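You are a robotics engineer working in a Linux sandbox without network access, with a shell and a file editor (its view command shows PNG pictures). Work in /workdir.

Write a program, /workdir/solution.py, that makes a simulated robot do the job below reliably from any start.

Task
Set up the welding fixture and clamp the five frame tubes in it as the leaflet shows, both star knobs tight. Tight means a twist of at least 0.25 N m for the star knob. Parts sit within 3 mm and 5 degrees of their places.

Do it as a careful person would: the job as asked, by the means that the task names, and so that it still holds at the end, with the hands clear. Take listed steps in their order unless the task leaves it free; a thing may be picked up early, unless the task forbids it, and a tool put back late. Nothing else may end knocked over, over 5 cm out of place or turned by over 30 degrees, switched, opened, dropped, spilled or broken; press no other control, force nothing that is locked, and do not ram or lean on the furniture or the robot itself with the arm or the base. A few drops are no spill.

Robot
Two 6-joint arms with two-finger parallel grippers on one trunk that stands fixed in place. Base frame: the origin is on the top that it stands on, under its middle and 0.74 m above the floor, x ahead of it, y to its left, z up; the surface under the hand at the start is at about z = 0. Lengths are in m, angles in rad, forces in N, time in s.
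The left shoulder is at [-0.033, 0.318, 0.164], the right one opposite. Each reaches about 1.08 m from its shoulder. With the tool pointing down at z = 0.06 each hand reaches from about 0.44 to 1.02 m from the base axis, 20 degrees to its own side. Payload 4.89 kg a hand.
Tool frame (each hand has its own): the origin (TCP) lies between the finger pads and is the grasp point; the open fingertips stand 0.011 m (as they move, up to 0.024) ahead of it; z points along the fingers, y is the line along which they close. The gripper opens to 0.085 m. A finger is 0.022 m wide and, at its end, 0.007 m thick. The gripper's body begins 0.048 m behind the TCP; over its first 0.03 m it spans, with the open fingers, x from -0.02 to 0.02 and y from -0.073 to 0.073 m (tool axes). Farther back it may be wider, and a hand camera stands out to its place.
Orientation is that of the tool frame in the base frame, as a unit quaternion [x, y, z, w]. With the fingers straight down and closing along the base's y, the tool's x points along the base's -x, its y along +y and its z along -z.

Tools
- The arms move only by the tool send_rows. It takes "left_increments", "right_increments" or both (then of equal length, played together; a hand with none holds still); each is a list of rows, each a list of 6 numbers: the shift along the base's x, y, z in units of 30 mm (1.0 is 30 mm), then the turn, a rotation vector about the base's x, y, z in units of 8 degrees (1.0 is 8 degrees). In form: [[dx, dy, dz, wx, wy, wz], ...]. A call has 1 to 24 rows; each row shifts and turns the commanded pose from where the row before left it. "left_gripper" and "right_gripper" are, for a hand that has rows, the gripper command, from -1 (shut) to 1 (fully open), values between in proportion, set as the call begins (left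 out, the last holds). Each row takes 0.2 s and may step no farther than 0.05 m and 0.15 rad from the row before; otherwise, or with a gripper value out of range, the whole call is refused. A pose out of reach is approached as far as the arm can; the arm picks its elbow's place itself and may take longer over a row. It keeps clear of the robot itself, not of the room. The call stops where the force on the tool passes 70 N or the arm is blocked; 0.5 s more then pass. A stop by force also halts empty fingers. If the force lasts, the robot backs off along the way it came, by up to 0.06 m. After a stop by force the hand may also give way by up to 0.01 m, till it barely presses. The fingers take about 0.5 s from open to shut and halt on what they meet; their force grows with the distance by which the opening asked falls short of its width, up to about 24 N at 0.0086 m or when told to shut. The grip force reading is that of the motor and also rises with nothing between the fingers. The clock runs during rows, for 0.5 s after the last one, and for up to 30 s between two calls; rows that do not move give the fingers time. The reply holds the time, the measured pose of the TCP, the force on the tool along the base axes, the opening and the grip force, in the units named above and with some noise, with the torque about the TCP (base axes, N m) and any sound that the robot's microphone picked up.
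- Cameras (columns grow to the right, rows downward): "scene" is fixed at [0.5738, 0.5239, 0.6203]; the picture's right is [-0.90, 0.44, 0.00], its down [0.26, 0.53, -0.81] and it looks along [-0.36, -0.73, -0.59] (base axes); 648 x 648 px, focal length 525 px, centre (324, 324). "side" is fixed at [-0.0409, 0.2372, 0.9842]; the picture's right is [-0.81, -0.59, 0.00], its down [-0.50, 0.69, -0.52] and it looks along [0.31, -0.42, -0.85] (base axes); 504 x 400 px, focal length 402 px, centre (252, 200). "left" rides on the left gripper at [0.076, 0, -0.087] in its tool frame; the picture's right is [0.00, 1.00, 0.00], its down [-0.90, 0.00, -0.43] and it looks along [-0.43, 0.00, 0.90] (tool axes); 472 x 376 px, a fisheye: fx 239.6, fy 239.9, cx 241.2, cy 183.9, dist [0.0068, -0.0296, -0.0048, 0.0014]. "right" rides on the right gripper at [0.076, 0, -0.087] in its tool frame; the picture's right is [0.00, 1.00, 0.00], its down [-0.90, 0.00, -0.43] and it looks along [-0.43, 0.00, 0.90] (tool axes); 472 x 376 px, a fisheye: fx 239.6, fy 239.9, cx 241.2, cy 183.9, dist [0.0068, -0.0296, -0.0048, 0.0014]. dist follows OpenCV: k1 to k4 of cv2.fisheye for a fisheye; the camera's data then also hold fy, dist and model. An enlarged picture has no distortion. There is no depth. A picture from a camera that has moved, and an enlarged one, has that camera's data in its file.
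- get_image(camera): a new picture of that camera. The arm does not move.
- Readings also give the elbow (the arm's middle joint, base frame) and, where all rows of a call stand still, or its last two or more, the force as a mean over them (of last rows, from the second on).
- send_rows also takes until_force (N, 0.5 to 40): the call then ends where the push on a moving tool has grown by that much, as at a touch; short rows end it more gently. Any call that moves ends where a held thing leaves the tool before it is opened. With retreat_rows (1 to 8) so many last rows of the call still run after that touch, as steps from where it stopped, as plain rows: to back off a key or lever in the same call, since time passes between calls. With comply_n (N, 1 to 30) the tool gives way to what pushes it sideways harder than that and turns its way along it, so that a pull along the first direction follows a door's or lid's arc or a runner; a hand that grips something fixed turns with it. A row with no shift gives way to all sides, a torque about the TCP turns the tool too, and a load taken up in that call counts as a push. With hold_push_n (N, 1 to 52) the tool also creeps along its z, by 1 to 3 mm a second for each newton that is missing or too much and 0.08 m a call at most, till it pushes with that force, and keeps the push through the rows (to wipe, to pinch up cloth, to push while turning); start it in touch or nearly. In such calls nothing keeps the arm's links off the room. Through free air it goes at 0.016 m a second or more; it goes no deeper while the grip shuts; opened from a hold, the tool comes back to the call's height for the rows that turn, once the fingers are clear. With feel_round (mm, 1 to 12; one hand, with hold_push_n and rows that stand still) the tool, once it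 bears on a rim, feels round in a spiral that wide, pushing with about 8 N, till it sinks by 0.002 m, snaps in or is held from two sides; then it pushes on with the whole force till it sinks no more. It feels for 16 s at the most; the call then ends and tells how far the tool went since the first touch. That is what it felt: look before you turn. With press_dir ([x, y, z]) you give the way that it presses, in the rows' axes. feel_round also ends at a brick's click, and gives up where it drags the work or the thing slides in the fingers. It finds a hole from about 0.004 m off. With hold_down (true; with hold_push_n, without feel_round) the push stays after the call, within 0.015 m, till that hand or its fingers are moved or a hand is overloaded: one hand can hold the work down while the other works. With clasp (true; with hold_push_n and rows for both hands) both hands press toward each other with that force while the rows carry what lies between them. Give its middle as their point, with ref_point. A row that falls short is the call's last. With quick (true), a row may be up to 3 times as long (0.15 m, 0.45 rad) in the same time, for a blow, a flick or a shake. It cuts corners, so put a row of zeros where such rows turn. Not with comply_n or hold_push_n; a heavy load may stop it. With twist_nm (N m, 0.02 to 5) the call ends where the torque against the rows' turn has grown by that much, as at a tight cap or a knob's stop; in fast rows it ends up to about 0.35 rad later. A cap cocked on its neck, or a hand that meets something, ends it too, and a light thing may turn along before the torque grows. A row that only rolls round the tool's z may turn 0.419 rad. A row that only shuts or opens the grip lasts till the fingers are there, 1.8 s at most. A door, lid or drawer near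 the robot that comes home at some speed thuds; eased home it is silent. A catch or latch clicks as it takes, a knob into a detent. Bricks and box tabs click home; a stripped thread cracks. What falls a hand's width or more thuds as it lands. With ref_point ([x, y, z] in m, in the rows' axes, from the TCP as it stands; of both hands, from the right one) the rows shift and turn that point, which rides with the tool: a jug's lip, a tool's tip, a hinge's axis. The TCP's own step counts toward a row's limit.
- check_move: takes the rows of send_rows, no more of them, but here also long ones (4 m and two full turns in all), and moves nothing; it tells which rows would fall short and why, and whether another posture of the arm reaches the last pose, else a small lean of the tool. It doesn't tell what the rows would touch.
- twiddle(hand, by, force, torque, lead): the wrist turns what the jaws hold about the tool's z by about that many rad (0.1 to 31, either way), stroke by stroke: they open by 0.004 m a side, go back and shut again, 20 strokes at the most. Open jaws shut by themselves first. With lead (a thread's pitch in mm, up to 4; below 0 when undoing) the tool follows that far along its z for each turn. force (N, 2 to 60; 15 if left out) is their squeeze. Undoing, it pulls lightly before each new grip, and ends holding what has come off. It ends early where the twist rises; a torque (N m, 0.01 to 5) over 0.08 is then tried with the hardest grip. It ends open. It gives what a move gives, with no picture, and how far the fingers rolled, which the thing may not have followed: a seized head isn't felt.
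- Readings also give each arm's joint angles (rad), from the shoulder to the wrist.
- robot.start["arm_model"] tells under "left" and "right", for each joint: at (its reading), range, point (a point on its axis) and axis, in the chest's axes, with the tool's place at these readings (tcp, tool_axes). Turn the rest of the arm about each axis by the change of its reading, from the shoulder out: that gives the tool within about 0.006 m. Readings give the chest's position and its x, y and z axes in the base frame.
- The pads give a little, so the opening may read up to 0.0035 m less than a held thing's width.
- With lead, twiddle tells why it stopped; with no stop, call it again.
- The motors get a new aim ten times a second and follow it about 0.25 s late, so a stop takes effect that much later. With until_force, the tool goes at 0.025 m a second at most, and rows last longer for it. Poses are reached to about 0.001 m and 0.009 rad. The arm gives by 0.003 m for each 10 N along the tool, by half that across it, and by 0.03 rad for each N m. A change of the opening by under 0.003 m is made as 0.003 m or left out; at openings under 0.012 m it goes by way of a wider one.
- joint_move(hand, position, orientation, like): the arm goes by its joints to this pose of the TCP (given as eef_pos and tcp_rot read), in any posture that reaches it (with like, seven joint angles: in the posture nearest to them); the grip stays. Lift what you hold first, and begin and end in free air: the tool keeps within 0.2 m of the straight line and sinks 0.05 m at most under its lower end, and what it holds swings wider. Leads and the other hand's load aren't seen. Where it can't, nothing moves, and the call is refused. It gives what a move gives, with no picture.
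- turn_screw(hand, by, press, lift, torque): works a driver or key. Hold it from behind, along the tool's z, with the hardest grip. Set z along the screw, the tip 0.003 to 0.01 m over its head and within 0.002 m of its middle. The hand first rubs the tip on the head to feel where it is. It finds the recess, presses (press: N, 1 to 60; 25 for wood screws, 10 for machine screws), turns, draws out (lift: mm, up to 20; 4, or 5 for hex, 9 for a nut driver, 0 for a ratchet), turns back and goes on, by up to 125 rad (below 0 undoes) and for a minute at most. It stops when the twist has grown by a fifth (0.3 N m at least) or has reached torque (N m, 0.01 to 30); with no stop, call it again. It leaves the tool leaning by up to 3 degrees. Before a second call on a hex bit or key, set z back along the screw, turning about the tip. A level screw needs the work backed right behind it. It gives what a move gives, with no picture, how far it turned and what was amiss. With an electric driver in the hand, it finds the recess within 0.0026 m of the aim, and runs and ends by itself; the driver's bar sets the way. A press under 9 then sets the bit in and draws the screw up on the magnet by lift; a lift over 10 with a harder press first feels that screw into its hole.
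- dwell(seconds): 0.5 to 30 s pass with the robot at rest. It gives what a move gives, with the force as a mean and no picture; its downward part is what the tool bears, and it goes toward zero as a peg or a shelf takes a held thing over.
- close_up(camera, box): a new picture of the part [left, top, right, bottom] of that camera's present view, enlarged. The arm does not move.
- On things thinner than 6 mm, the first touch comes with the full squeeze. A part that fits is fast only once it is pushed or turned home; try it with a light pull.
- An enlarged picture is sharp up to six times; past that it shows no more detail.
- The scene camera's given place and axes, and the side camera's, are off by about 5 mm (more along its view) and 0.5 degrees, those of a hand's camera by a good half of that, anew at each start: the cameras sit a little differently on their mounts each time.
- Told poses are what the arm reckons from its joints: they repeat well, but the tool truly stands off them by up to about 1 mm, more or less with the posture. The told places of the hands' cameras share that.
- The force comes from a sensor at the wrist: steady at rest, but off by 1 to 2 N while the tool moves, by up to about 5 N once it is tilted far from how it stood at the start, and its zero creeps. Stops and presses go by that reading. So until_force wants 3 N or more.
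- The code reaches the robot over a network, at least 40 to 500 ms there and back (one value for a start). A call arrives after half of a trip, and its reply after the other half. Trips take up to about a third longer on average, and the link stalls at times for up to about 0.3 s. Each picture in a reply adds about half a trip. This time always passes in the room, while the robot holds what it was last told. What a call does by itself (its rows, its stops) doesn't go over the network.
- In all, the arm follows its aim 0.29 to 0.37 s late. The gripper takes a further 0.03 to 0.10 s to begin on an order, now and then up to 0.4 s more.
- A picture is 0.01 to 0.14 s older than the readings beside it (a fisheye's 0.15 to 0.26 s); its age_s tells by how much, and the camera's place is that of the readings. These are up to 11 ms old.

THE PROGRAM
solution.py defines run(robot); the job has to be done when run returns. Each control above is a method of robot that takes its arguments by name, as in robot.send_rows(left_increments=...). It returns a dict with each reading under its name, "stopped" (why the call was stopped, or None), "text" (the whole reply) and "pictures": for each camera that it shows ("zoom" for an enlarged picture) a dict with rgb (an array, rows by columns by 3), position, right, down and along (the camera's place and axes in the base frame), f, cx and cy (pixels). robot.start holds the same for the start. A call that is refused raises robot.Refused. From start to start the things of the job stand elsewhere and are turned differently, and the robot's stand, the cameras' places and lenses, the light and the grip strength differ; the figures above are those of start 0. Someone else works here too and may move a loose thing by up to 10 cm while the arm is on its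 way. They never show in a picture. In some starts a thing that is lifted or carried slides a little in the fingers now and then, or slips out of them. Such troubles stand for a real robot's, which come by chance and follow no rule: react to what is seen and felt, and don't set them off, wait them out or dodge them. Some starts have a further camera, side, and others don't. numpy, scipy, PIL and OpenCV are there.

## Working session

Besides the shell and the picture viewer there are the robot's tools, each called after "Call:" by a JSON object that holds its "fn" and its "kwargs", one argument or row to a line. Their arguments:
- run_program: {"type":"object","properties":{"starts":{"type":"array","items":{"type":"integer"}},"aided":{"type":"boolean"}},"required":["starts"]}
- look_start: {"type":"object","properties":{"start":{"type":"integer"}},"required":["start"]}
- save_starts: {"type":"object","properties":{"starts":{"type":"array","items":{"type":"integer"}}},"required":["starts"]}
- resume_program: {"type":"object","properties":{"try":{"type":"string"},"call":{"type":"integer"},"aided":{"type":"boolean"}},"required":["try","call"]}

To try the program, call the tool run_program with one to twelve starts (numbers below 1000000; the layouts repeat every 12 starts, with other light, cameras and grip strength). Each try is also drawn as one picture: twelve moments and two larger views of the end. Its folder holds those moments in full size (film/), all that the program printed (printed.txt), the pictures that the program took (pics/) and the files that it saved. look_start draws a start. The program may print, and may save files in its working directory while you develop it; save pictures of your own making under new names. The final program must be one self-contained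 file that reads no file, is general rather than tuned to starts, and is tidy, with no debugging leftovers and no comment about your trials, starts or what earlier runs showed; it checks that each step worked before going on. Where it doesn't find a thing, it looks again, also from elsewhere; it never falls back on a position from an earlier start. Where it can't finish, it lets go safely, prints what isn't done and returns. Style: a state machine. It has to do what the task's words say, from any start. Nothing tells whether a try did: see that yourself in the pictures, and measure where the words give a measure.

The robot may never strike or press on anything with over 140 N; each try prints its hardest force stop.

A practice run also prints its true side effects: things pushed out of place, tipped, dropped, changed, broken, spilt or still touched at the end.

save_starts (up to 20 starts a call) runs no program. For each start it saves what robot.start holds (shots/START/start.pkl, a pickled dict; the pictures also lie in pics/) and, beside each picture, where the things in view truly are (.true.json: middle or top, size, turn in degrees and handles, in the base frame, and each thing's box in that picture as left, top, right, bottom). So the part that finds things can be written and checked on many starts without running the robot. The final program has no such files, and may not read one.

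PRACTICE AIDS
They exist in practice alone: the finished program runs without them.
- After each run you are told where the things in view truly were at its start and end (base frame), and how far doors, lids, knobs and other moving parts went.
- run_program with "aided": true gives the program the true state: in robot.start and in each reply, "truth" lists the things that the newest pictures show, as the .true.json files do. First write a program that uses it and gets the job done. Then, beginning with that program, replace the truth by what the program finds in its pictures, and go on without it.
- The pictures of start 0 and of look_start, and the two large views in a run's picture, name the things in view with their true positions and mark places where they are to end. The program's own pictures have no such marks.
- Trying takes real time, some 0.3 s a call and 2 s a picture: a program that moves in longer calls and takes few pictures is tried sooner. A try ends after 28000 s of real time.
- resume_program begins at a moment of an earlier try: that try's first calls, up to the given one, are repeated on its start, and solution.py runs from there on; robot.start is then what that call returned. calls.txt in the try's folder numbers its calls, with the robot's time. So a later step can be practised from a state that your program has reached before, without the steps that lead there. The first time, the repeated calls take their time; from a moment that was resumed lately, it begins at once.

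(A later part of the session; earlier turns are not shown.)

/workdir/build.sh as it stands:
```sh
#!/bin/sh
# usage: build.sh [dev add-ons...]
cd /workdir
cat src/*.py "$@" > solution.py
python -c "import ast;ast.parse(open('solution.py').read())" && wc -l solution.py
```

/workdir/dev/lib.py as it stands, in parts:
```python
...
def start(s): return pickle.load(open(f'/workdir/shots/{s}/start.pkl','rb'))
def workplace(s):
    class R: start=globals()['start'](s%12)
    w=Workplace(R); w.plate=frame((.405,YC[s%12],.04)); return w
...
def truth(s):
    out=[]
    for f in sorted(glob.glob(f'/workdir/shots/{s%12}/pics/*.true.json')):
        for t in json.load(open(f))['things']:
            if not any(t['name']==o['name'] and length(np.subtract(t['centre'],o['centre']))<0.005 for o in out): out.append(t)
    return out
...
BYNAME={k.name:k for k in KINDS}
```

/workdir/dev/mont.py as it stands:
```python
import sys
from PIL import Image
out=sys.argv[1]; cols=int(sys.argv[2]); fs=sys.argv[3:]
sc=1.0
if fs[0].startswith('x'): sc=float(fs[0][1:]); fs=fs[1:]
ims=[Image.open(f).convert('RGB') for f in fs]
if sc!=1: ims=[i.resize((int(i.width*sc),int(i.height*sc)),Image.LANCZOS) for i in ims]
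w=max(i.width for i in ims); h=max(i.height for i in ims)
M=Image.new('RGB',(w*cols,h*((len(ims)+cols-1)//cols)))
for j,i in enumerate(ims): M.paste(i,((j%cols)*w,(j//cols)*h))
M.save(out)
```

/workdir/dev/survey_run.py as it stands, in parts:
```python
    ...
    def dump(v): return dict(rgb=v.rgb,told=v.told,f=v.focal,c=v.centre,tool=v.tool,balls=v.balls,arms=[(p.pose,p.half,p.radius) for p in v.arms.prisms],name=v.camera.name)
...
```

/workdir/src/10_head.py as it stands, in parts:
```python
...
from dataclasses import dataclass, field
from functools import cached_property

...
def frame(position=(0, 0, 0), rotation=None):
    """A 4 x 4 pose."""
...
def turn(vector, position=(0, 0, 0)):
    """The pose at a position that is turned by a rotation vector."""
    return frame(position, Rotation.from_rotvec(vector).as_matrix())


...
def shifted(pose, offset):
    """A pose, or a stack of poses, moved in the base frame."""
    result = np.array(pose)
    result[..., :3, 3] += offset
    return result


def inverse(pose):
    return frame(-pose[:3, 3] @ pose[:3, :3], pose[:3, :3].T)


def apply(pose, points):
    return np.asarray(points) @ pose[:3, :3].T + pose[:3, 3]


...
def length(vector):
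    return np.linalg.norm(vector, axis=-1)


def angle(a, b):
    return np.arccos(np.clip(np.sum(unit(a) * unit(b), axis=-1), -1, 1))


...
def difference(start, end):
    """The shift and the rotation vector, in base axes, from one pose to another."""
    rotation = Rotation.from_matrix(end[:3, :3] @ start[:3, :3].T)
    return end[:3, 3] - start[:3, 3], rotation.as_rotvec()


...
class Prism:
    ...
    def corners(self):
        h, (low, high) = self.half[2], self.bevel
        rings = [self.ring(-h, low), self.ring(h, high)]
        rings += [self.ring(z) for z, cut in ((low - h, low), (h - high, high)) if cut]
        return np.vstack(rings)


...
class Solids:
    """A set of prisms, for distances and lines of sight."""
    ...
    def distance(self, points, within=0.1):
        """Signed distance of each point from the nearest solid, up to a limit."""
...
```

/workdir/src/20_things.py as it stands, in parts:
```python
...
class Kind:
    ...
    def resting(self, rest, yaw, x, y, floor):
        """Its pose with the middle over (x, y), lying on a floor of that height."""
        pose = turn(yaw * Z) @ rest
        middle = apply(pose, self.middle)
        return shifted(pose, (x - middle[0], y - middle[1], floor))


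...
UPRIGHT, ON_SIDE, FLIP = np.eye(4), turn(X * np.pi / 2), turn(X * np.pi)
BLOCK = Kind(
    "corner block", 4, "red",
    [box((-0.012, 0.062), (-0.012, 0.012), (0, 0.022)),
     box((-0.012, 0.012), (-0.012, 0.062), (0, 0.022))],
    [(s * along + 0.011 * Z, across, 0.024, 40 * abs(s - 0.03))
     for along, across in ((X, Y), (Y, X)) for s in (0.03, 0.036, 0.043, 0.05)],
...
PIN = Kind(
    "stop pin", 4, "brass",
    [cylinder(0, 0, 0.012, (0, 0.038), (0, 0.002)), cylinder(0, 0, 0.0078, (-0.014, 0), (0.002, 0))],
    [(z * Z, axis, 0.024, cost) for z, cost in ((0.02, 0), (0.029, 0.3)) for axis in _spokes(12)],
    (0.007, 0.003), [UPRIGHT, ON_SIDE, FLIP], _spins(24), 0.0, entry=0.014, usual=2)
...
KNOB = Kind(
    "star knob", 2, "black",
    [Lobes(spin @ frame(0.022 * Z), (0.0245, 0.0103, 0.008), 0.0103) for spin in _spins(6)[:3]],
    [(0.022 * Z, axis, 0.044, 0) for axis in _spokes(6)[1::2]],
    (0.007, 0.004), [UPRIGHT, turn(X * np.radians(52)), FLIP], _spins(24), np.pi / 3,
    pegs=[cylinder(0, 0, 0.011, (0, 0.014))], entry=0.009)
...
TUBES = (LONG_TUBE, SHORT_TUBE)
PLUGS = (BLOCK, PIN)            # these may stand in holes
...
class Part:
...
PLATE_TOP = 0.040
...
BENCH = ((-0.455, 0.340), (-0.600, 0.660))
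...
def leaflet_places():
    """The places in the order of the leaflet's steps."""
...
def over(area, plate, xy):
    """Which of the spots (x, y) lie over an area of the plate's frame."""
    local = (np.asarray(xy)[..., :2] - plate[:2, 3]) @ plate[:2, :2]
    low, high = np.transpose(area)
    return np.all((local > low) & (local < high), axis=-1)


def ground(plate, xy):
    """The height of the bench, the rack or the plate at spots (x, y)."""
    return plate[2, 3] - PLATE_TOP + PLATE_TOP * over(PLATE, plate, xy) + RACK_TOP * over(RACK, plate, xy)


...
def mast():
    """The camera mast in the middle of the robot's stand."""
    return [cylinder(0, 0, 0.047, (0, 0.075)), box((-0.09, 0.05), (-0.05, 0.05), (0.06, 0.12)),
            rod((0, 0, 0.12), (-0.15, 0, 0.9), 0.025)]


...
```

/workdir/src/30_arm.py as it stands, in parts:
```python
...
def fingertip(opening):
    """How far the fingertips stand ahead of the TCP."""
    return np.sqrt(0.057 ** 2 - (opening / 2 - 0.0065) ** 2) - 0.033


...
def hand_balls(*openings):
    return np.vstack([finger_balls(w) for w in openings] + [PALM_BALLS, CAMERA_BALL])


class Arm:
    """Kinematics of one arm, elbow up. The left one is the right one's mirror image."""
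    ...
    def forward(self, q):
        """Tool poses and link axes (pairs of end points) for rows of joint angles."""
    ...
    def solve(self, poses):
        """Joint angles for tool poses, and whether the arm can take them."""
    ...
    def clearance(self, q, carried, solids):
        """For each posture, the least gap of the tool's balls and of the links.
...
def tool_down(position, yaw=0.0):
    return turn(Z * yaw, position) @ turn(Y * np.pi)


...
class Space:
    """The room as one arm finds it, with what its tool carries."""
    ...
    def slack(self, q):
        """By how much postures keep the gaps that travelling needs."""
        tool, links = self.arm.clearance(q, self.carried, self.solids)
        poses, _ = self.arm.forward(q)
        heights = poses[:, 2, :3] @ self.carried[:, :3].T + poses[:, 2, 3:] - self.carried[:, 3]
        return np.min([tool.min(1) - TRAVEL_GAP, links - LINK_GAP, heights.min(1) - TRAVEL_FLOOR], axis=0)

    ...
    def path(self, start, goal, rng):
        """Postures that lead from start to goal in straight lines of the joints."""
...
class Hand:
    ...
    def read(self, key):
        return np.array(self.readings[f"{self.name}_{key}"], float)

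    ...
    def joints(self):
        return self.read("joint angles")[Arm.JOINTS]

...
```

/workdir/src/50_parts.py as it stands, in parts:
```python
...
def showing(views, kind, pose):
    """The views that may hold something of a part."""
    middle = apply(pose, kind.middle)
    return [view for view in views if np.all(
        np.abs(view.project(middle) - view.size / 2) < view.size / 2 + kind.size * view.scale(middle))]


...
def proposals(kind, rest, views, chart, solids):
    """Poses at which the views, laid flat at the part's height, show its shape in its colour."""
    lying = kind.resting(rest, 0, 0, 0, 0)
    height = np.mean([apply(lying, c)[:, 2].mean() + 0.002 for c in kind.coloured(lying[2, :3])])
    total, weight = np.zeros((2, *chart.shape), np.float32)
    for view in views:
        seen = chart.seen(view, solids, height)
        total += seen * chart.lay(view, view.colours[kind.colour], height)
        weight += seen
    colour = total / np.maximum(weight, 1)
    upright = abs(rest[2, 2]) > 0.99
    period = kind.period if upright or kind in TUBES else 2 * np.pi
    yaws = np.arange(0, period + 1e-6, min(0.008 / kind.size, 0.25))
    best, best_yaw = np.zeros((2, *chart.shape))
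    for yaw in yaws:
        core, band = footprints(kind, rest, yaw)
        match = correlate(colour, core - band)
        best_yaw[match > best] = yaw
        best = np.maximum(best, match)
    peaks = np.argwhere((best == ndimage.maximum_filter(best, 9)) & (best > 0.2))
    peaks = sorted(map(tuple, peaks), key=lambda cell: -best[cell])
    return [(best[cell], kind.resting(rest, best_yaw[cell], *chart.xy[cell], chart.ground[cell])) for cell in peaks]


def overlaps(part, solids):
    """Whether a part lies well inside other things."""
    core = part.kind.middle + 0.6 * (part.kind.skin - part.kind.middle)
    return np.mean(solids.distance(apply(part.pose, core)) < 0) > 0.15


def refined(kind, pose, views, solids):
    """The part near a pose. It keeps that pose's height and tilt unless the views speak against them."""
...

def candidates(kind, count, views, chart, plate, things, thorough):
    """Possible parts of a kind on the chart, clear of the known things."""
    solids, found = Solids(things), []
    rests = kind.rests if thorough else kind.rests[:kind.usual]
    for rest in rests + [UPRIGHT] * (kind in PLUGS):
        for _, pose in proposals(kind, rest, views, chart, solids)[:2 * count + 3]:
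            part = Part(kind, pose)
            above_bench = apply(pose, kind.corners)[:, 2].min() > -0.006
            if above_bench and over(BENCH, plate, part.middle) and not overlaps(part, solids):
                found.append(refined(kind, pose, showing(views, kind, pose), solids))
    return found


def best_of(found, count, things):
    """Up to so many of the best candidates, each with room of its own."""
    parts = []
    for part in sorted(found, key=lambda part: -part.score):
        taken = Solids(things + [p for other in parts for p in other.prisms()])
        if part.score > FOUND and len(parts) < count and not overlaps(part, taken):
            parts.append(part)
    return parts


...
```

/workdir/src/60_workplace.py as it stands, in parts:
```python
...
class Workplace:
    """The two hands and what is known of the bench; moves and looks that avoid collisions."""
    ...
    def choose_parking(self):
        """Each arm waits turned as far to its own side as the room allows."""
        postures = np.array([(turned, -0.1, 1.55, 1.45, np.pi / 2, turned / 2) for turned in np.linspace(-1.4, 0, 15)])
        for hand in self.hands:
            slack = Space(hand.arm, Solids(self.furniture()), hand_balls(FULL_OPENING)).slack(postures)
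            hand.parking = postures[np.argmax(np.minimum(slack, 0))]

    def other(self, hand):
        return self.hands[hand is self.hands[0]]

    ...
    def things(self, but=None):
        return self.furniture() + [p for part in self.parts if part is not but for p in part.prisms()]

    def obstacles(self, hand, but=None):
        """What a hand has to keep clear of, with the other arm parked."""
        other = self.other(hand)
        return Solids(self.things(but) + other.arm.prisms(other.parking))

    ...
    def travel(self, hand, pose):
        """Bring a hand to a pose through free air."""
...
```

```bash
cd /workdir && python - <<'E'
p='src/50_parts.py'; s=open(p).read()
a=s.index('def candidates('); b=s.index('def best_of(')
s=s[:a]+'''def candidates(kind, count, views, chart, plate, things, thorough):
    """Possible parts of a kind on the chart, clear of the known things."""
    solids, found = Solids(things), []

    def possible(pose):
        above_bench = apply(pose, kind.corners)[:, 2].min() > -0.006
        return above_bench and over(BENCH, plate, pose[:3, 3]) and not overlaps(Part(kind, pose), solids)

    for rest in (kind.rests if thorough else kind.rests[:kind.usual]) + [UPRIGHT] * (kind in PLUGS):
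        poses = itertools.islice(filter(possible, proposals(kind, rest, views, chart, solids)), 2 * count + 2)
        found += [refined(kind, pose, showing(views, kind, pose), solids) for pose in poses]
    return found


'''+s[b:]
s=s.replace("return [(best[cell], kind.resting(rest, best_yaw[cell], *chart.xy[cell], chart.ground[cell])) for cell in peaks]","return [kind.resting(rest, best_yaw[cell], *chart.xy[cell], chart.ground[cell]) for cell in peaks]")
open(p,'w').write(s)
E
cat > src/70_plans.py <<'E'
# ------------------------------------------------------------------ planning a transfer

MOST_TILT = np.radians(52)
SPARES = ((0.008, 0.9), (0.014, 0.3), (0.022, 0.0))         # fingers wider than the part, and the cost
LIFTS = np.array([0, 0.01, 0.022, 0.036, 0.05, 0.065, 0.08, 0.1, 0.12])


@dataclass
class Berth:
    """A tool pose to which the hand can come straight down."""

    pose: np.ndarray
    opening: float
    lift: float
    cost: float

    @property
    def hover(self):
        return shifted(self.pose, Z * self.lift)


@dataclass
class Goal:
    """Poses, in the plate's frame, any of which will do for a part. Without a place it is set aside."""

    poses: np.ndarray
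    cost: float = 0.0
    place: Place = None


@dataclass
class Plan:
    hand: Hand
    part: Part
    grip: np.ndarray            # the tool in the part's frame
    width: float
    pick: Berth
    target: np.ndarray          # the part in the plate's frame
    drop: Berth
    place: Place
    cost: float


@cache
def all_grips(kind):
    """Every way to hold a kind of part: tool poses in its frame, widths and costs."""
    own, grips = Solids(kind.body + kind.pegs), []
    for point, axis, width, cost in kind.grips:
        balls = hand_balls(width + 0.008)
        for k, side, (rank, depth) in itertools.product(range(24), (1, -1), enumerate(kind.depths)):
            y, z = side * axis, apply(turn(axis * k * np.pi / 12), -Z)
            pose = frame(point + z * (depth - fingertip(width)), np.c_[np.cross(y, z), y, z])
            if np.min(own.distance(apply(pose, balls[:, :3])) - balls[:, 3]) > 0.003:
                grips.append((pose, width, cost + 0.6 * rank))
    return tuple(map(np.array, zip(*grips)))


def berth(arm, solids, pose, width, load):
    """The best opening and height from which to come down to a tool pose, or None."""
    q, allowed = arm.solve([shifted(pose, Z * lift) for lift in LIFTS])
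    q, options = q[:np.argmin(np.r_[allowed, False])], []
    for spare, cost in SPARES if len(q) > 3 else ():
        balls = hand_balls(width, width + spare)
        free = Space(arm, solids, np.vstack([balls, load])).slack(q[3:]) > -0.004
        top = 3 + np.argmax(free)
        tool, links = arm.clearance(q[:top], balls, solids)
        if not free.any() or tool.min() < 0.0008 or links.min() < 0.008:
            break
        heights = apply(pose, balls[:, :3])[:, 2] - balls[:, 3]
        cramp = np.max(0.6 * np.minimum(heights - heights.min(), 0.012) - tool, initial=0)
        cost += 200 * cramp + 40 * max(0.025 - links.min(), 0)
        options.append(Berth(pose, width + spare, LIFTS[top], cost))
    return min(options, key=lambda option: option.cost, default=None)


def strain(arm, poses, most_tilt, tilt_cost):
    """Joint angles for tool poses and how awkward they are; infinite where the arm cannot."""
    tilt = np.arccos(np.clip(-poses[:, 2, 2], -1, 1))
    q, cost = np.zeros((len(poses), 6)), np.full(len(poses), np.inf)
    sound = np.flatnonzero((tilt < most_tilt) & (np.abs(poses[:, 2, 1]) < 0.45))
    if len(sound):
        q[sound], allowed = arm.solve(poses[sound])
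        sound = sound[allowed]
        margin = np.minimum(q[sound] - arm.limits[:, 0], arm.limits[:, 1] - q[sound])
        cost[sound] = tilt_cost * tilt[sound] + 5 * np.maximum(0.3 - margin, 0).sum(1)
    return q, cost


class Planner:
    """Chooses the hand, the grip and the target for a part."""

    def __init__(self, work):
        self.work = work
        self.spurned = []               # (hand, tool pose) at which something went wrong

    def to_places(self, places):
        return [Goal(place.pose @ np.array(place.kind.alike), place=place) for place in places]

    def aside(self, part, hand, taker):
        """Goals on free spots of the bench that suit a hand, and the one that takes the part from there."""
        kind, plate = part.kind, self.work.plate
        spots = np.array(list(itertools.product(np.arange(-0.32, 0.28, 0.03), np.arange(-0.52, 0.53, 0.03), [0.012 - PLATE_TOP])))
        reaches = [length(apply(plate, spots)[:, :2] - h.arm.shoulder[:2]) for h in (hand, taker)]
        solids = Solids(self.work.things(but=part))
        room = solids.distance(apply(plate, spots))
        costs = 15 * np.maximum(np.abs(np.array(reaches) - 0.55) - 0.2, 0).sum(0) + 30 * (0.1 - room)
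        costs += length(apply(plate, spots) - self.work.whereabouts(part)) + 0.5 * length(spots)
        alike, goals, used = np.array(kind.alike[::1 + len(kind.alike) // 9]), [], []
        for k in sorted(np.flatnonzero(room > 0.035), key=costs.__getitem__):
            if len(used) < 6 and all(length(spots[k] - spot) > 0.07 for spot in used):
                before = len(goals)
                for (rank, rest), yaw in itertools.product(enumerate(kind.rests), np.arange(8) * np.pi / 4):
                    pose = kind.resting(rest, yaw, *spots[k, :2], -PLATE_TOP)
                    skin = apply(plate @ pose, kind.skin)
                    gap = solids.distance(skin).min()
                    if gap > 0.022 and over(BENCH, plate, skin).all():
                        goals.append(Goal(pose @ alike, costs[k] + 8 * rank + 20 * max(0.05 - gap, 0)))
                used += [spots[k]] * (len(goals) > before)
        return goals

    def plan(self, hand, part, goals, limit=np.inf):
        """The cheapest way for a hand to bring a part to one of the goals, or None."""
        kind, arm = part.kind, hand.arm
        if part is hand.held:
            grips, widths, costs = inverse(part.pose)[None], np.array([hand.width]), np.zeros(1)
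            q = hand.joints[None]
        else:
            grips, widths, costs = all_grips(kind)
            q, extra = strain(arm, part.pose @ grips, MOST_TILT, 2)
            costs = costs + extra + self._spite(hand, part.pose @ grips) + 0.1 * np.abs(q - hand.joints) @ Arm.LEVERS
            grips, widths, costs, q = (a[costs < limit] for a in (grips, widths, costs, q))
        rows = []
        for goal in goals if len(grips) else ():
            screwed = goal.place is not None and kind is KNOB
            drops = (self.work.plate @ goal.poses[:, None] @ grips).reshape(-1, 4, 4)
            ends, extra = strain(arm, drops, 0.12 if screwed else MOST_TILT, 8 if kind in TUBES else 5)
            extra += screwed * 0.5 * (np.pi + ends[:, 5] * arm.mirror[1]) + self._spite(hand, drops)
            n, g = np.divmod(np.arange(len(drops)), len(grips))
            total = goal.cost + costs[g] + extra + 0.1 * np.abs(ends - q[g]) @ Arm.LEVERS
            rows += [(total[k], g[k], goal.poses[n[k]], drops[k], goal.place) for k in np.flatnonzero(total < limit)]
        solids, berths, best = self.work.obstacles(hand, but=part), {}, None

        def berth_at(pose, g):
            key = tuple(np.round(pose[:3].ravel(), 3))
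            if key not in berths:
                berths[key] = berth(arm, solids, pose, widths[g], kind.balls(inverse(grips[g])))
            return berths[key]

        for cost, g, target, pose, place in sorted(rows, key=lambda row: row[0]):
            if cost >= limit or len(berths) > 500:
                break
            pick = Berth(hand.pose, 0, 0, 0) if part is hand.held else berth_at(part.pose @ grips[g], g)
            drop = pick and berth_at(pose, g)
            if drop and cost + pick.cost + drop.cost < limit:
                limit = cost + pick.cost + drop.cost
                best = Plan(hand, part, grips[g], widths[g], pick, target, drop, place, limit)
        return best

    def _spite(self, hand, poses):
        """What it costs to try again near poses that failed."""
        cost = np.zeros(len(poses))
        for who, pose in self.spurned:
            if who is hand:
                near = length(poses[:, :3, 3] - pose[:3, 3]) < 0.05
                cost += near * (0.5 + 2 * (length((poses - pose)[:, :3, :3].reshape(-1, 9)) < 0.3))
        return cost

    def best(self, parts, places, hands):
        """The cheapest plan that brings one of the parts to one of the places, or else aside."""
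        best, direct = None, self.to_places(places)
        for hand, part in itertools.product(hands, parts):
            best = self.plan(hand, part, direct, best.cost if best else 9) or best
        if best:
            return best
        spot = apply(self.work.plate, places[0].pose[:3, 3] if places else np.zeros(3))
        taker = min(self.work.hands, key=lambda h: abs(length(spot[:2] - h.arm.shoulder[:2]) - 0.55))
        for hand, part in itertools.product(hands, parts):
            best = self.plan(hand, part, self.aside(part, hand, taker), best.cost if best else np.inf) or best
        return best


E
sed -i 's/^from functools import cached_property/from functools import cache, cached_property/' src/10_head.py
python - <<'E'
p='/workdir/src/60_workplace.py'; s=open(p).read()
s=s.replace('''    def obstacles(self, hand, but=None):''','''    def whereabouts(self, part):
        """The middle of a part in the base frame, whether it is held or not."""
        holder = [hand.pose for hand in self.hands if hand.held is part]
        return apply(holder[0], part.middle) if holder else part.middle

    def obstacles(self, hand, but=None):''')
open(p,'w').write(s)
E
cat > dev/t_plan.py <<'E'
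exec(open('/workdir/dev/lib.py').read())
def from_truth(s,w):
    parts=[]
    for t in truth(s):
        k=BYNAME[t['name']]; yaw=np.radians(t['yaw']); c=np.array(t['centre'])
        if k is BLOCK: R=turn(Z*yaw)@(k.rests[0] if t['tilt']>10 else np.eye(4))
        elif k is PIN: R=turn(Z*yaw)@(turn(Y*np.pi/2) if t['tilt']>10 else np.eye(4))
        elif k in TUBES: R=turn(Z*yaw)@turn(Y*np.pi/2)
        else: R=turn(Z*yaw)
        R[:3,3]=0; m=(k.corners.min(0)+k.corners.max(0))/2
        c[2]={0.013:0.0125}.get(c[2],c[2])
        parts.append(Part(k,shifted(R,c-apply(R,m))))
    return parts
def set_joints(h,q):
    pose=h.arm.forward(q)[0][0]; j=np.zeros(7); j[Arm.JOINTS]=q
    h.readings.update({h.name+'_joint angles':j,h.name+'_eef_pos':pose[:3,3],h.name+'_tcp_rot':Rotation.from_matrix(pose[:3,:3]).as_quat()})
tilt=lambda p: int(round(np.degrees(angle(p[:3,2],-Z))))
if __name__=='__main__':
  for s in map(int,sys.argv[1:]):
    w=workplace(s); w.choose_parking()
    try: w.parts=[Part(BYNAME[n],p) for n,p in pickle.load(open(f'dev/parts{s}.pkl','rb'))]
    except FileNotFoundError: w.parts=from_truth(s,w)
    for h in w.hands: set_joints(h,h.parking)
    P=Planner(w); places=leaflet_places(); t0=time.time(); out=[]
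    for it in range(30):
        todo=[p for p in places if p.part is None]
        if not todo: break
        todo=[p for p in todo if p.step==todo[0].step]
        loose=[p for p in w.parts if p.kind is todo[0].kind and p.place is None]
        if not loose:
            todo[0].part=True; continue
        t=time.time(); plan=P.best(loose,todo,w.hands)
        if plan is None: out.append(f'NOPLAN {todo[0].label} {[p.middle for p in loose]}'); todo[0].part=True; w.parts.remove(loose[0]); continue
        h=plan.hand; set_joints(w.other(h),w.other(h).parking)
        q0=h.arm.solve(plan.pick.hover)[0][0]; q1=h.arm.solve(plan.drop.hover)[0][0]
        w.parts.remove(plan.part); sp=Space(h.arm,w.obstacles(h),np.vstack([hand_balls(plan.width),plan.part.kind.balls(inverse(plan.grip))]))
        try: n=len(sp.path(q0,q1,w.rng))
        except Trouble: n='NOPATH'
        set_joints(h,q1); w.parts.append(plan.part)
        plan.part.pose=w.plate@plan.target; plan.part.place=plan.place
        if plan.place: plan.place.part=plan.part
        out.append(f"{plan.part.kind.name.split()[-1][:4]}{h.name[0].upper()}{'' if plan.place else '*ASIDE'} c{plan.cost:.1f} t{tilt(plan.pick.pose)}/{tilt(plan.drop.pose)} o{(plan.pick.opening-plan.width)*1000:.0f}/{(plan.drop.opening-plan.width)*1000:.0f}"+(f' n{n}' if n!=1 else ''))
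    print(s,f'{time.time()-t0:.0f}s',' | '.join(out),flush=True)
E
python dev/t_find.py runs/011_start5 | head -4; (python dev/t_plan.py 0 1 2 3 4 5 > /tmp/o1 2>&1 &  python dev/t_plan.py 6 7 8 9 10 11 > /tmp/o2 2>&1; wait); cat /tmp/o1 /tmp/o2
```

```text
runs/011_start5 19 t 29.5
   corner block 0.85 [ 1.4  0.2 -0.1] t16.7 | 0.83 [ 0.9 -0.1 -0.1] t16.7 | 0.70 [ 0.8 -0.2  0. ] t0.0 | 0.61 [ 0.9  0.  -2.9] t0.1
   long tube 0.76 [ 1.6 -0.2 -0.5] | 0.70 [ 0.9  0.2 -0.5]
   short tube 0.85 [-0.8 -0.1 -0.5] | 0.75 [-0.2  0.4 -0.5] | 0.54 [ 0.9 -0.3 -0.5]
0 12s blocL c0.3 t0/0 o22/22 | blocL c0.2 t2/0 o22/22 n2 | blocR c0.5 t0/0 o22/22 n2 | blocR c1.8 t17/0 o22/22 n2 | tubeR c4.1 t15/15 o22/22 n2 | tubeR c5.2 t15/15 o22/22 nNOPATH | tubeR c0.3 t0/0 o22/22 n2 | tubeR c0.3 t0/0 o22/22 n2 | pinR c0.3 t0/0 o22/22 n2 | pinR c0.3 t0/0 o22/22 n2 | pinL c0.6 t1/0 o22/22 | pinR c1.6 t1/0 o22/22 n2 | tubeR c1.8 t0/0 o22/22 n2 | barR c0.6 t0/0 o22/22 n2 | barR c0.7 t0/0 o22/22 n3 | washR c0.3 t0/0 o22/22 | washR c0.3 t0/0 o22/22 | knobR c0.7 t0/0 o22/22 n3 | knobR c0.7 t1/0 o22/22
1 50s blocL c0.3 t0/0 o22/22 | blocL c0.2 t0/0 o22/22 | blocR c6.2 t21/30 o22/22 n2 | NOPLAN step 2, corner block 3 of 4 [array([ 0.6606, -0.1352,  0.0257])] | tubeR c1.5 t0/0 o22/22 n2 | tubeR c5.0 t15/15 o22/22 n3 | tubeR c0.3 t0/0 o22/22 n2 | tubeR c0.3 t0/0 o22/22 n2 | pinR c0.3 t0/0 o22/22 | pinR c0.5 t0/0 o22/22 n2 | pinL*ASIDE c9.2 t0/0 o22/22 | pinL*ASIDE c8.3 t0/0 o22/22 | pinL*ASIDE c8.3 t0/0 o22/22 | pinL*ASIDE c8.3 t0/0 o22/22 | pinL*ASIDE c8.3 t0/0 o22/22 | pinL*ASIDE c8.3 t0/0 o22/22 | pinL*ASIDE c8.3 t0/0 o22/22 | pinL*ASIDE c8.3 t0/0 o22/22 | pinL*ASIDE c8.3 t0/0 o22/22 | pinL*ASIDE c8.3 t0/0 o22/22 | pinL*ASIDE c8.3 t0/0 o22/22 | pinL*ASIDE c8.3 t0/0 o22/22 | pinL*ASIDE c8.3 t0/0 o22/22 | pinL*ASIDE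 c8.3 t0/0 o22/22 | pinL*ASIDE c8.3 t0/0 o22/22 | pinL*ASIDE c8.3 t0/0 o22/22 | pinL*ASIDE c8.3 t0/0 o22/22 | pinL*ASIDE c8.3 t0/0 o22/22 | pinL*ASIDE c8.3 t0/0 o22/22 | pinL*ASIDE c8.3 t0/0 o22/22
2 7s blocL c0.4 t1/0 o22/22 | blocL c0.1 t0/0 o22/22 | blocL c0.9 t17/0 o22/22 n2 | blocR c1.2 t18/0 o22/22 n2 | tubeR c0.7 t0/0 o14/22 n3 | tubeR c4.5 t15/15 o14/22 | tubeL c0.4 t0/0 o22/22 n2 | tubeL c0.7 t0/0 o22/22 n2 | pinL c0.2 t0/0 o22/22 n2 | pinL c0.2 t0/0 o22/22 n2 | pinR c0.7 t0/0 o22/22 n2 | pinL*ASIDE c9.2 t0/0 o22/22 | pinR c7.6 t45/45 o22/22 n2 | tubeR c2.5 t0/0 o22/22 n2 | barR c0.7 t0/0 o22/22 n3 | barR c0.7 t0/0 o22/22 n3 | washR c2.7 t15/15 o22/22 | washR c4.0 t15/15 o22/22 | knobR c0.6 t2/0 o22/22 | knobR c1.6 t2/0 o22/22
3 13s blocL c0.4 t1/0 o22/22 | blocL c0.3 t2/0 o22/22 | blocL c0.6 t7/0 o22/22 n3 | blocR c0.8 t2/0 o22/22 n2 | tubeR c0.6 t0/0 o14/22 n3 | tubeR c1.9 t0/0 o14/22 | tubeR c0.3 t0/0 o22/22 | tubeR c0.5 t0/0 o22/22 n2 | pinR c0.1 t0/0 o22/22 n2 | pinR c0.2 t1/0 o22/22 n2 | pinR c0.5 t0/0 o22/22 n2 | pinL c1.3 t3/0 o22/22 | tubeR*ASIDE c11.0 t45/45 o22/22 | tubeR c1.0 t0/0 o22/22 n2 | barR c0.6 t0/0 o22/22 n3 | barR c0.7 t0/0 o22/22 n2 | washL c0.4 t0/0 o22/22 | NOPLAN step 8, thick washer 2 of 2 [array([0.2109, 0.3799, 0.004 ])] | knobL c1.4 t4/0 o22/22 n2 | knobR c1.8 t2/0 o22/22
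4 4s blocR c0.4 t0/0 o22/22 | blocR c0.2 t0/0 o22/22 | blocR c0.4 t0/0 o22/22 n2 | blocR c3.3 t12/15 o22/22 n2 | tubeR c1.1 t0/0 o14/22 n2 | tubeR*ASIDE c11.7 t45/45 o14/22 n2 | tubeR c1.0 t0/0 o22/22 | tubeR c0.2 t0/0 o22/22 | tubeR c0.5 t0/0 o22/22 n2 | pinR c0.3 t0/0 o22/22 n2 | pinR c0.4 t0/0 o22/22 n2 | pinR c0.8 t0/0 o22/22 n2 | pinR c2.4 t0/0 o22/22 n2 | tubeR c7.5 t30/30 o22/22 n2 | barR c0.7 t0/0 o22/22 | barR c0.8 t0/0 o22/22 n3 | washR c0.4 t0/0 o22/22
5 11s blocL c0.4 t0/0 o22/22 | blocL c0.3 t0/0 o22/22 | blocL c0.9 t17/0 o22/22 n3 | blocL c1.8 t17/0 o22/22 n2 | tubeL c1.2 t0/0 o22/22 | NOPLAN step 3, long tube 1 of 2 [array([ 0.2409, -0.3088,  0.0125])] | tubeL c1.1 t0/0 o22/22 n2 | tubeR c1.5 t0/0 o22/22 n2 | pinR c0.1 t0/0 o22/22 n2 | pinR c0.4 t0/0 o22/22 n2 | pinR c0.6 t0/0 o22/22 n2 | pinL c0.8 t0/0 o22/22 | tubeR c2.6 t0/0 o22/22 n2 | barR c0.6 t0/0 o22/22 n2 | barR c0.6 t0/0 o22/22 n3 | washR c0.4 t0/0 o22/22 | NOPLAN step 8, thick washer 1 of 2 [array([ 0.1726, -0.4973,  0.004 ])] | knobR c0.6 t0/0 o22/22 | knobR c0.9 t0/0 o22/22
6 8s blocL c0.3 t0/0 o22/22 | blocL c0.2 t0/0 o22/22 | blocR c0.5 t0/0 o22/22 n2 | blocR c2.8 t17/0 o22/22 n2 | tubeR c3.9 t15/15 o22/22 n2 | tubeR c5.3 t15/15 o22/22 n3 | tubeR c0.3 t0/0 o22/22 | tubeR c0.3 t0/0 o22/22 n2 | pinR c0.3 t0/0 o22/22 n2 | pinR c0.3 t0/0 o22/22 n3 | pinR c0.7 t0/0 o22/22 | pinR c4.0 t15/15 o22/22 n2 | tubeR c8.0 t15/15 o22/22 n2 | barR c0.6 t0/0 o22/22 n2 | barR c0.8 t0/0 o22/22 n3 | washR c1.4 t0/0 o22/22
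7 6s blocR c0.3 t0/0 o22/22 | blocR c0.3 t0/0 o22/22 n2 | blocR c0.5 t0/0 o22/22 n3 | blocR c2.4 t17/0 o22/14 | tubeR c0.4 t0/0 o22/22 n2 | tubeR c6.8 t30/30 o22/22 n2 | tubeR c0.2 t0/0 o22/22 n2 | tubeR c0.3 t0/0 o22/22 n2 | pinR c0.8 t0/0 o22/22 n2 | pinR c0.9 t0/0 o22/22 n2 | pinR c3.4 t15/15 o22/22 | pinR c5.7 t30/30 o22/22 n2 | tubeR c1.3 t0/0 o22/22 | barR c0.7 t0/0 o22/22 | barR c0.8 t0/0 o22/22 n2 | washR c0.3 t0/0 o22/22
8 11s blocL c0.3 t0/0 o22/22 | blocL c0.3 t0/0 o22/22 | blocR c0.5 t0/0 o22/22 n2 | blocR c1.3 t17/0 o22/22 n2 | tubeR c1.7 t0/0 o22/22 n2 | tubeR c3.5 t0/0 o14/22 n2 | tubeR c0.2 t0/0 o22/22 n2 | tubeR c0.6 t0/0 o22/22 n2 | pinR c0.3 t0/0 o22/22 n2 | pinR c0.4 t0/0 o22/22 n2 | pinR c3.1 t15/15 o22/22 n2 | pinR*ASIDE c8.5 t0/0 o22/22 | pinL c8.2 t45/45 o22/22 n2 | tubeR c8.2 t15/15 o22/22 n2 | barR c0.7 t0/0 o22/22 | barR c0.8 t0/0 o22/22 n3 | washR c3.4 t15/15 o22/22
9 9s blocR c0.4 t0/0 o22/22 | blocR c0.2 t0/0 o22/22 | blocR c1.1 t17/0 o22/22 n3 | blocR c2.9 t17/0 o22/22 n2 | tubeR c1.3 t0/0 o22/22 n2 | tubeR c8.6 t30/30 o22/22 n2 | tubeR c0.5 t0/0 o14/22 n2 | tubeR c0.3 t0/0 o22/22 n2 | pinR c0.2 t0/0 o22/22 n2 | pinR c0.3 t0/0 o22/22 n2 | pinR c2.0 t0/0 o22/22 | pinR c5.7 t30/30 o22/22 | tubeR c1.0 t0/0 o22/22 n2 | barR c0.7 t0/0 o22/22 | barR c0.8 t0/0 o22/22 n3 | washR c0.3 t0/0 o22/22
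10 14s blocL c0.3 t0/0 o22/22 | blocL c0.9 t17/0 o22/22 n2 | blocR c2.4 t12/15 o22/22 n3 | blocL*ASIDE c10.9 t49/49 o8/22 n2 | blocR c1.2 t17/0 o22/22 n4 | tubeR c2.0 t0/0 o14/22 n2 | tubeR c5.2 t15/15 o22/22 n3 | tubeR c0.2 t0/0 o22/22 n2 | tubeR c0.4 t0/0 o22/22 n2 | pinR c0.3 t0/0 o22/22 n2 | pinR c0.4 t0/0 o22/22 n2 | pinR c3.6 t15/15 o22/22 | pinR c4.1 t15/15 o22/22 | tubeR c2.7 t0/0 o22/22 n2 | barR c0.7 t0/0 o22/22 | barR c0.7 t0/0 o22/22 n3 | washR c0.3 t0/0 o22/22
11 14s blocL c0.4 t1/0 o22/22 | blocL c0.2 t1/0 o22/22 | blocL c0.7 t0/0 o22/22 n2 | blocL c1.0 t17/0 o22/22 n3 | tubeR c2.1 t0/0 o14/22 | tubeR c2.0 t0/0 o22/22 n2 | tubeL c0.5 t0/0 o22/22 n2 | tubeR c2.0 t0/0 o22/22 n2 | pinR c0.1 t0/0 o22/22 n2 | pinR c0.3 t1/0 o22/22 n2 | pinL c1.9 t0/0 o22/22 | pinL c3.9 t16/15 o22/22 | tubeL c2.2 t0/0 o14/22 n3 | barR c0.7 t0/0 o22/22 n3 | barR c0.7 t0/0 o22/22 n2 | washR c0.1 t0/0 o22/22 | washL c4.0 t15/15 o22/22 | knobR c0.9 t5/0 o22/22 | knobR c2.2 t1/0 o22/22
```

```bash
cd /workdir && python dev/mont.py v/a.png 6 x0.42 $(for s in 0 1 2 3 4 5 6 7 8 9 10 11; do echo shots/$s/pics/000_scene.png; done) && python - <<'E'
import pickle
s=pickle.load(open('/workdir/shots/0/start.pkl','rb'))
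for h in ('left','right'): print(h,s['arm_model'][h]['range'],s['arm_model'][h]['point'][0],s['arm_model'][h]['axis'][0])
for k in range(12):
    s=pickle.load(open(f'/workdir/shots/{k}/start.pkl','rb')); print(k,s['arm_model']['right']['point'][0],s['right_eef_pos'],s['left_eef_pos'])
E
cat > dev/probe_run.py <<'E'
import pickle,time
def run(robot):
    w=Workplace(robot); right,left=w.hands
    w.travel(right,tool_down((0.42,-0.42,0.3),0.0))
    rng=np.random.default_rng(0); out=[]; base=right.arm.shoulder*(1,1,0); t=time.time()
    while len(out)<260:
        r=rng.uniform(0.11,0.3); az=rng.uniform(-1.2,1.3); yaw=rng.uniform(-np.pi,np.pi); tilt=rng.choice([0,1,-1,2,-2,3,-3])*np.pi/12
        pose=tool_down(base+(r*np.cos(az),r*np.sin(az),0.03),yaw)@turn(Y*tilt)
        q,ok=right.arm.solve(pose)
        if not ok[0]: continue
        tool,link=right.arm.clearance(q,hand_balls(0.045),Solids(mast()))
        if link[0]<-0.04 or (link[0]>0.07 and rng.random()<0.8): continue
        up=right.arm.solve(shifted(pose,Z*0.1))[0][0]
        poses=list(right.arm.forward(np.linspace(right.joints,up,19)[1:])[0])+[shifted(pose,Z*z) for z in (0.075,0.05,0.025,0)]
        rows=[]; a=right.aim
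        for p in poses:
            s,v=difference(a,p); rows.append([float(x) for x in (*s/0.03,*np.degrees(v)/8)]); a=p
        rep=robot.check_move(right_increments=rows)
        out.append((pose,q[0],link[0],rep['text']))
    pickle.dump(out,open('probe.pkl','wb')); print(time.time()-t)
E
./build.sh dev/probe_run.py
```

```text
left [[-2.96706, 2.96706], [-1.65806, 1.95477], [0.0, 0.0], [0.03491, 2.86234], [-1.15192, 4.76475], [-2.96706, 2.96706], [-3.05433, 3.05433]] [0.06, 0.42, 0.0] [0.0, 0.0, -1.0]
right [[-2.96706, 2.96706], [-1.65806, 1.95477], [0.0, 0.0], [0.03491, 2.86234], [-1.15192, 4.76475], [-2.96706, 2.96706], [-3.05433, 3.05433]] [0.06, -0.42, 0.0] [0.0, 0.0, 1.0]
0 [0.06, -0.42, 0.0] [0.3504, -0.8974, 0.3632] [0.3846, -0.0538, 0.3441]
1 [0.06, -0.42, 0.0] [0.3507, -0.8914, 0.3128] [0.3829, -0.0645, 0.3338]
2 [0.06, -0.42, 0.0] [0.5406, -0.1495, 0.3662] [0.5914, 0.4006, 0.3781]
3 [0.06, -0.42, 0.0] [0.5442, -0.1367, 0.2798] [0.5849, 0.3636, 0.3205]
4 [0.06, -0.42, 0.0] [0.2085, -0.9213, 0.358] [0.466, -0.0916, 0.3064]
5 [0.06, -0.42, 0.0] [0.479, -0.2934, 0.3617] [0.543, 0.1424, 0.2916]
6 [0.06, -0.42, 0.0] [0.2079, -0.9219, 0.329] [0.381, -0.0764, 0.3445]
7 [0.06, -0.42, 0.0] [0.208, -0.9137, 0.2859] [0.3871, -0.0346, 0.3821]
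8 [0.06, -0.42, 0.0] [0.35, -0.9012, 0.294] [0.5603, -0.0288, 0.3204]
9 [0.06, -0.42, 0.0] [0.2082, -0.9134, 0.2966] [0.3847, -0.0518, 0.3345]
10 [0.06, -0.42, 0.0] [0.3511, -0.8897, 0.2778] [0.4747, -0.0038, 0.2935]
11 [0.06, -0.42, 0.0] [0.5544, -0.0859, 0.3268] [0.5486, 0.3248, 0.3092]
1475 solution.py
```

View /workdir/v/a.png

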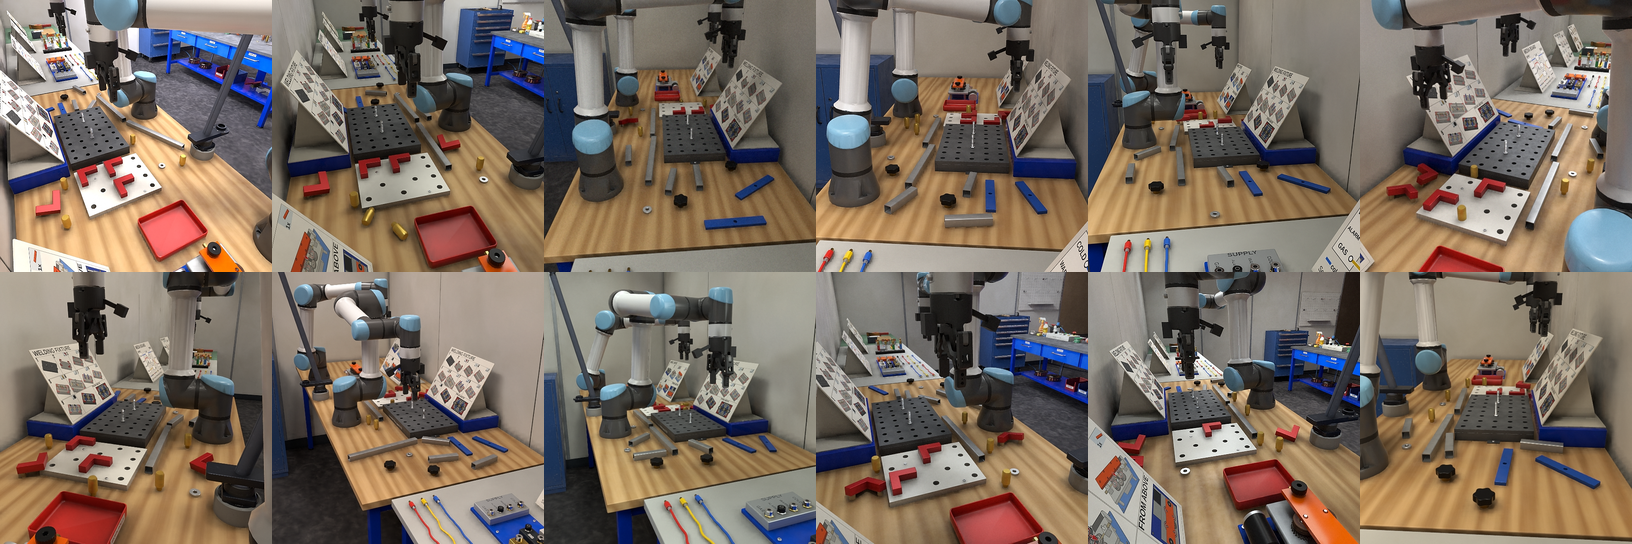

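Call:
{"fn": "run_program", "kwargs": {
  "starts": [0]
}}

```text
start 0: the program ran to its end; ended at 50 s after 261 calls; force stops 0; side effects: none; picture: runs/012_start0/film.png
truly, at the start (base frame, m): corner block middle [0.377, 0.045, 0.022], turned -90.0 degrees; corner block middle [0.377, -0.06, 0.022], turned -90.0 degrees; corner block middle [0.638, -0.007, 0.019], turned 79.0 degrees; corner block middle [0.482, -0.06, 0.022], turned -90.0 degrees; stop pin middle [0.123, 0.025, 0.026], turned 50.0 degrees; stop pin middle [0.598, 0.095, 0.026], turned 173.0 degrees; stop pin middle [0.573, -0.061, 0.026], turned 86.0 degrees; stop pin middle [0.24, -0.19, 0.026], turned 90.0 degrees; long tube middle [0.126, -0.205, 0.013], turned -66.0 degrees; long tube middle [0.219, -0.544, 0.013], turned -83.0 degrees; short tube middle [0.312, -0.601, 0.013], turned 55.0 degrees; short tube middle [0.315, -0.865, 0.013], turned -72.0 degrees; short tube middle [0.393, -0.652, 0.013], turned -95.0 degrees; clamp bar middle [0.468, -0.649, 0.005], turned -90.0 degrees; thick washer middle [0.213, -0.759, 0.004], turned 160.0 degrees; clamp bar middle [0.597, -0.668, 0.005], turned -162.0 degrees
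truly, at the end (base frame, m): corner block middle [0.377, 0.045, 0.022], turned -90.0 degrees; corner block middle [0.377, -0.06, 0.022], turned -90.0 degrees; corner block middle [0.638, -0.007, 0.019], turned 79.0 degrees; corner block middle [0.482, -0.06, 0.022], turned -90.0 degrees; stop pin middle [0.123, 0.025, 0.026], turned 50.0 degrees; stop pin middle [0.598, 0.095, 0.026], turned 173.0 degrees; stop pin middle [0.573, -0.061, 0.026], turned 86.0 degrees; stop pin middle [0.24, -0.19, 0.026], turned 90.0 degrees; long tube middle [0.126, -0.205, 0.013], turned -66.0 degrees; long tube middle [0.219, -0.544, 0.013], turned -83.0 degrees; short tube middle [0.312, -0.601, 0.013], turned 55.0 degrees; short tube middle [0.315, -0.865, 0.013], turned -72.0 degrees; short tube middle [0.393, -0.652, 0.013], turned -95.0 degrees; clamp bar middle [0.468, -0.649, 0.005], turned -90.0 degrees; thick washer middle [0.213, -0.759, 0.004], turned 160.0 degrees; clamp bar middle [0.597, -0.668, 0.005], turned -162.0 degrees
44.327796459198
```

```bash
cd /workdir && cat > /tmp/t.py <<'E'
exec(open('/workdir/dev/lib.py').read())
import re
from collections import Counter
D=pickle.load(open('runs/012_start0/probe.pkl','rb'))
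C=Counter(re.sub(r'[-\d.]+','#',d[3]) for d in D)
for k,v in C.most_common(6): print(v,k[:420])
good=[d for d in D if 'fall short' not in d[3] or 'no row' in d[3]]
print(len(good))
keys=[k for k,v in C.most_common()]
print(' '.join(f"{d[2]*1000:.0f}:{keys.index(re.sub(r'[-0-9.]+','#',d[3]))}" for d in sorted(D,key=lambda d:d[2])))
E
python /tmp/t.py
```

```text
217 every row is in reach
7 right hand would fall short: row #, #, #, # (row #: the arm would meet the robot's body; short by # m and # rad; no clear posture reaches the last pose from here; it does with the tool turned by [#, #, #] rad about the base axes)
5 right hand would fall short: row #, #, # (row #: the arm would meet the robot's body; short by # m and # rad; no clear posture reaches the last pose from here; it does with the tool turned by [#, #, #] rad about the base axes)
3 right hand would fall short: row #, #, #, #, #, #, #, #, #, #, #, # (row #: the arm would meet the other arm; short by # m and # rad; another posture of the arm reaches the last pose)
3 right hand would fall short: row # (row #: the arm would meet the robot's body; short by # m and # rad; no clear posture reaches the last pose from here; it does with the tool turned by [#, #, #] rad about the base axes)
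3 right hand would fall short: row #, #, #, #, #, # (row #: the arm would meet the robot's body; short by # m and # rad; another posture of the arm reaches the last pose)
217
-37:11 -26:16 -23:15 -14:1 -10:1 -5:1 -4:1 -2:2 -2:1 -1:1 -1:2 -0:2 1:17 3:2 5:21 10:20 12:9 13:22 19:0 22:19 23:0 23:4 23:0 24:4 24:4 24:0 25:0 25:0 26:1 27:0 27:0 27:0 27:0 27:0 28:14 28:0 29:0 29:0 29:0 29:0 29:12 29:0 30:0 30:7 30:0 31:0 31:0 32:5 33:0 33:0 33:0 33:6 34:0 34:0 34:2 34:0 34:0 35:0 35:0 37:0 37:0 37:0 37:0 37:5 37:0 37:7 38:0 38:0 38:0 38:0 38:10 38:0 38:0 38:0 38:0 38:0 38:0 38:0 38:0 38:0 38:0 38:0 38:3 38:0 38:0 38:0 38:0 38:0 38:0 38:0 38:0 38:0 38:0 38:0 38:0 38:5 38:0 38:0 38:0 38:0 38:0 38:3 38:0 38:0 38:0 38:0 38:0 38:0 38:0 38:0 38:0 38:0 38:0 38:0 38:0 38:0 38:0 38:0 38:13 38:0 38:6 38:0 38:0 38:0 38:0 38:0 38:0 38:0 38:0 38:0 38:0 38:0 38:0 38:0 38:0 38:0 38:0 38:0 38:0 38:0 38:0 38:0 38:0 38:0 38:0 38:6 38:0 38:0 38:0 38:0 38:0 38:0 38:0 38:0 38:0 38:0 38:0 38:0 38:0 38:0 38:0 38:0 38:0 38:18 38:0 38:0 38:0 38:0 38:0 38:0 38:0 38:0 38:0 38:0 38:0 38:0 38:0 38:8 38:0 38:0 38:0 38:0 38:0 38:0 38:0 38:0 38:0 38:0 38:0 38:0 38:0 38:0 38:0 38:0 38:0 38:0 38:0 38:0 38:0 38:0 38:0 38:0 38:0 38:0 38:0 38:0 38:0 38:0 38:0 38:0 38:0 38:0 38:0 38:8 38:0 38:0 38:0 38:0 38:0 38:0 38:0 38:0 38:0 38:0 38:0 38:0 38:0 38:0 38:0 38:0 38:0 38:0 38:0 38:0 38:0 38:0 38:0 38:0 38:0 38:0 38:0 38:0 38:3 38:0 38:0 38:0 38:0 38:0 38:0 38:0 38:0 38:0 38:0 38:0 38:0 38:0 38:0 38:23 38:0 38:0
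```

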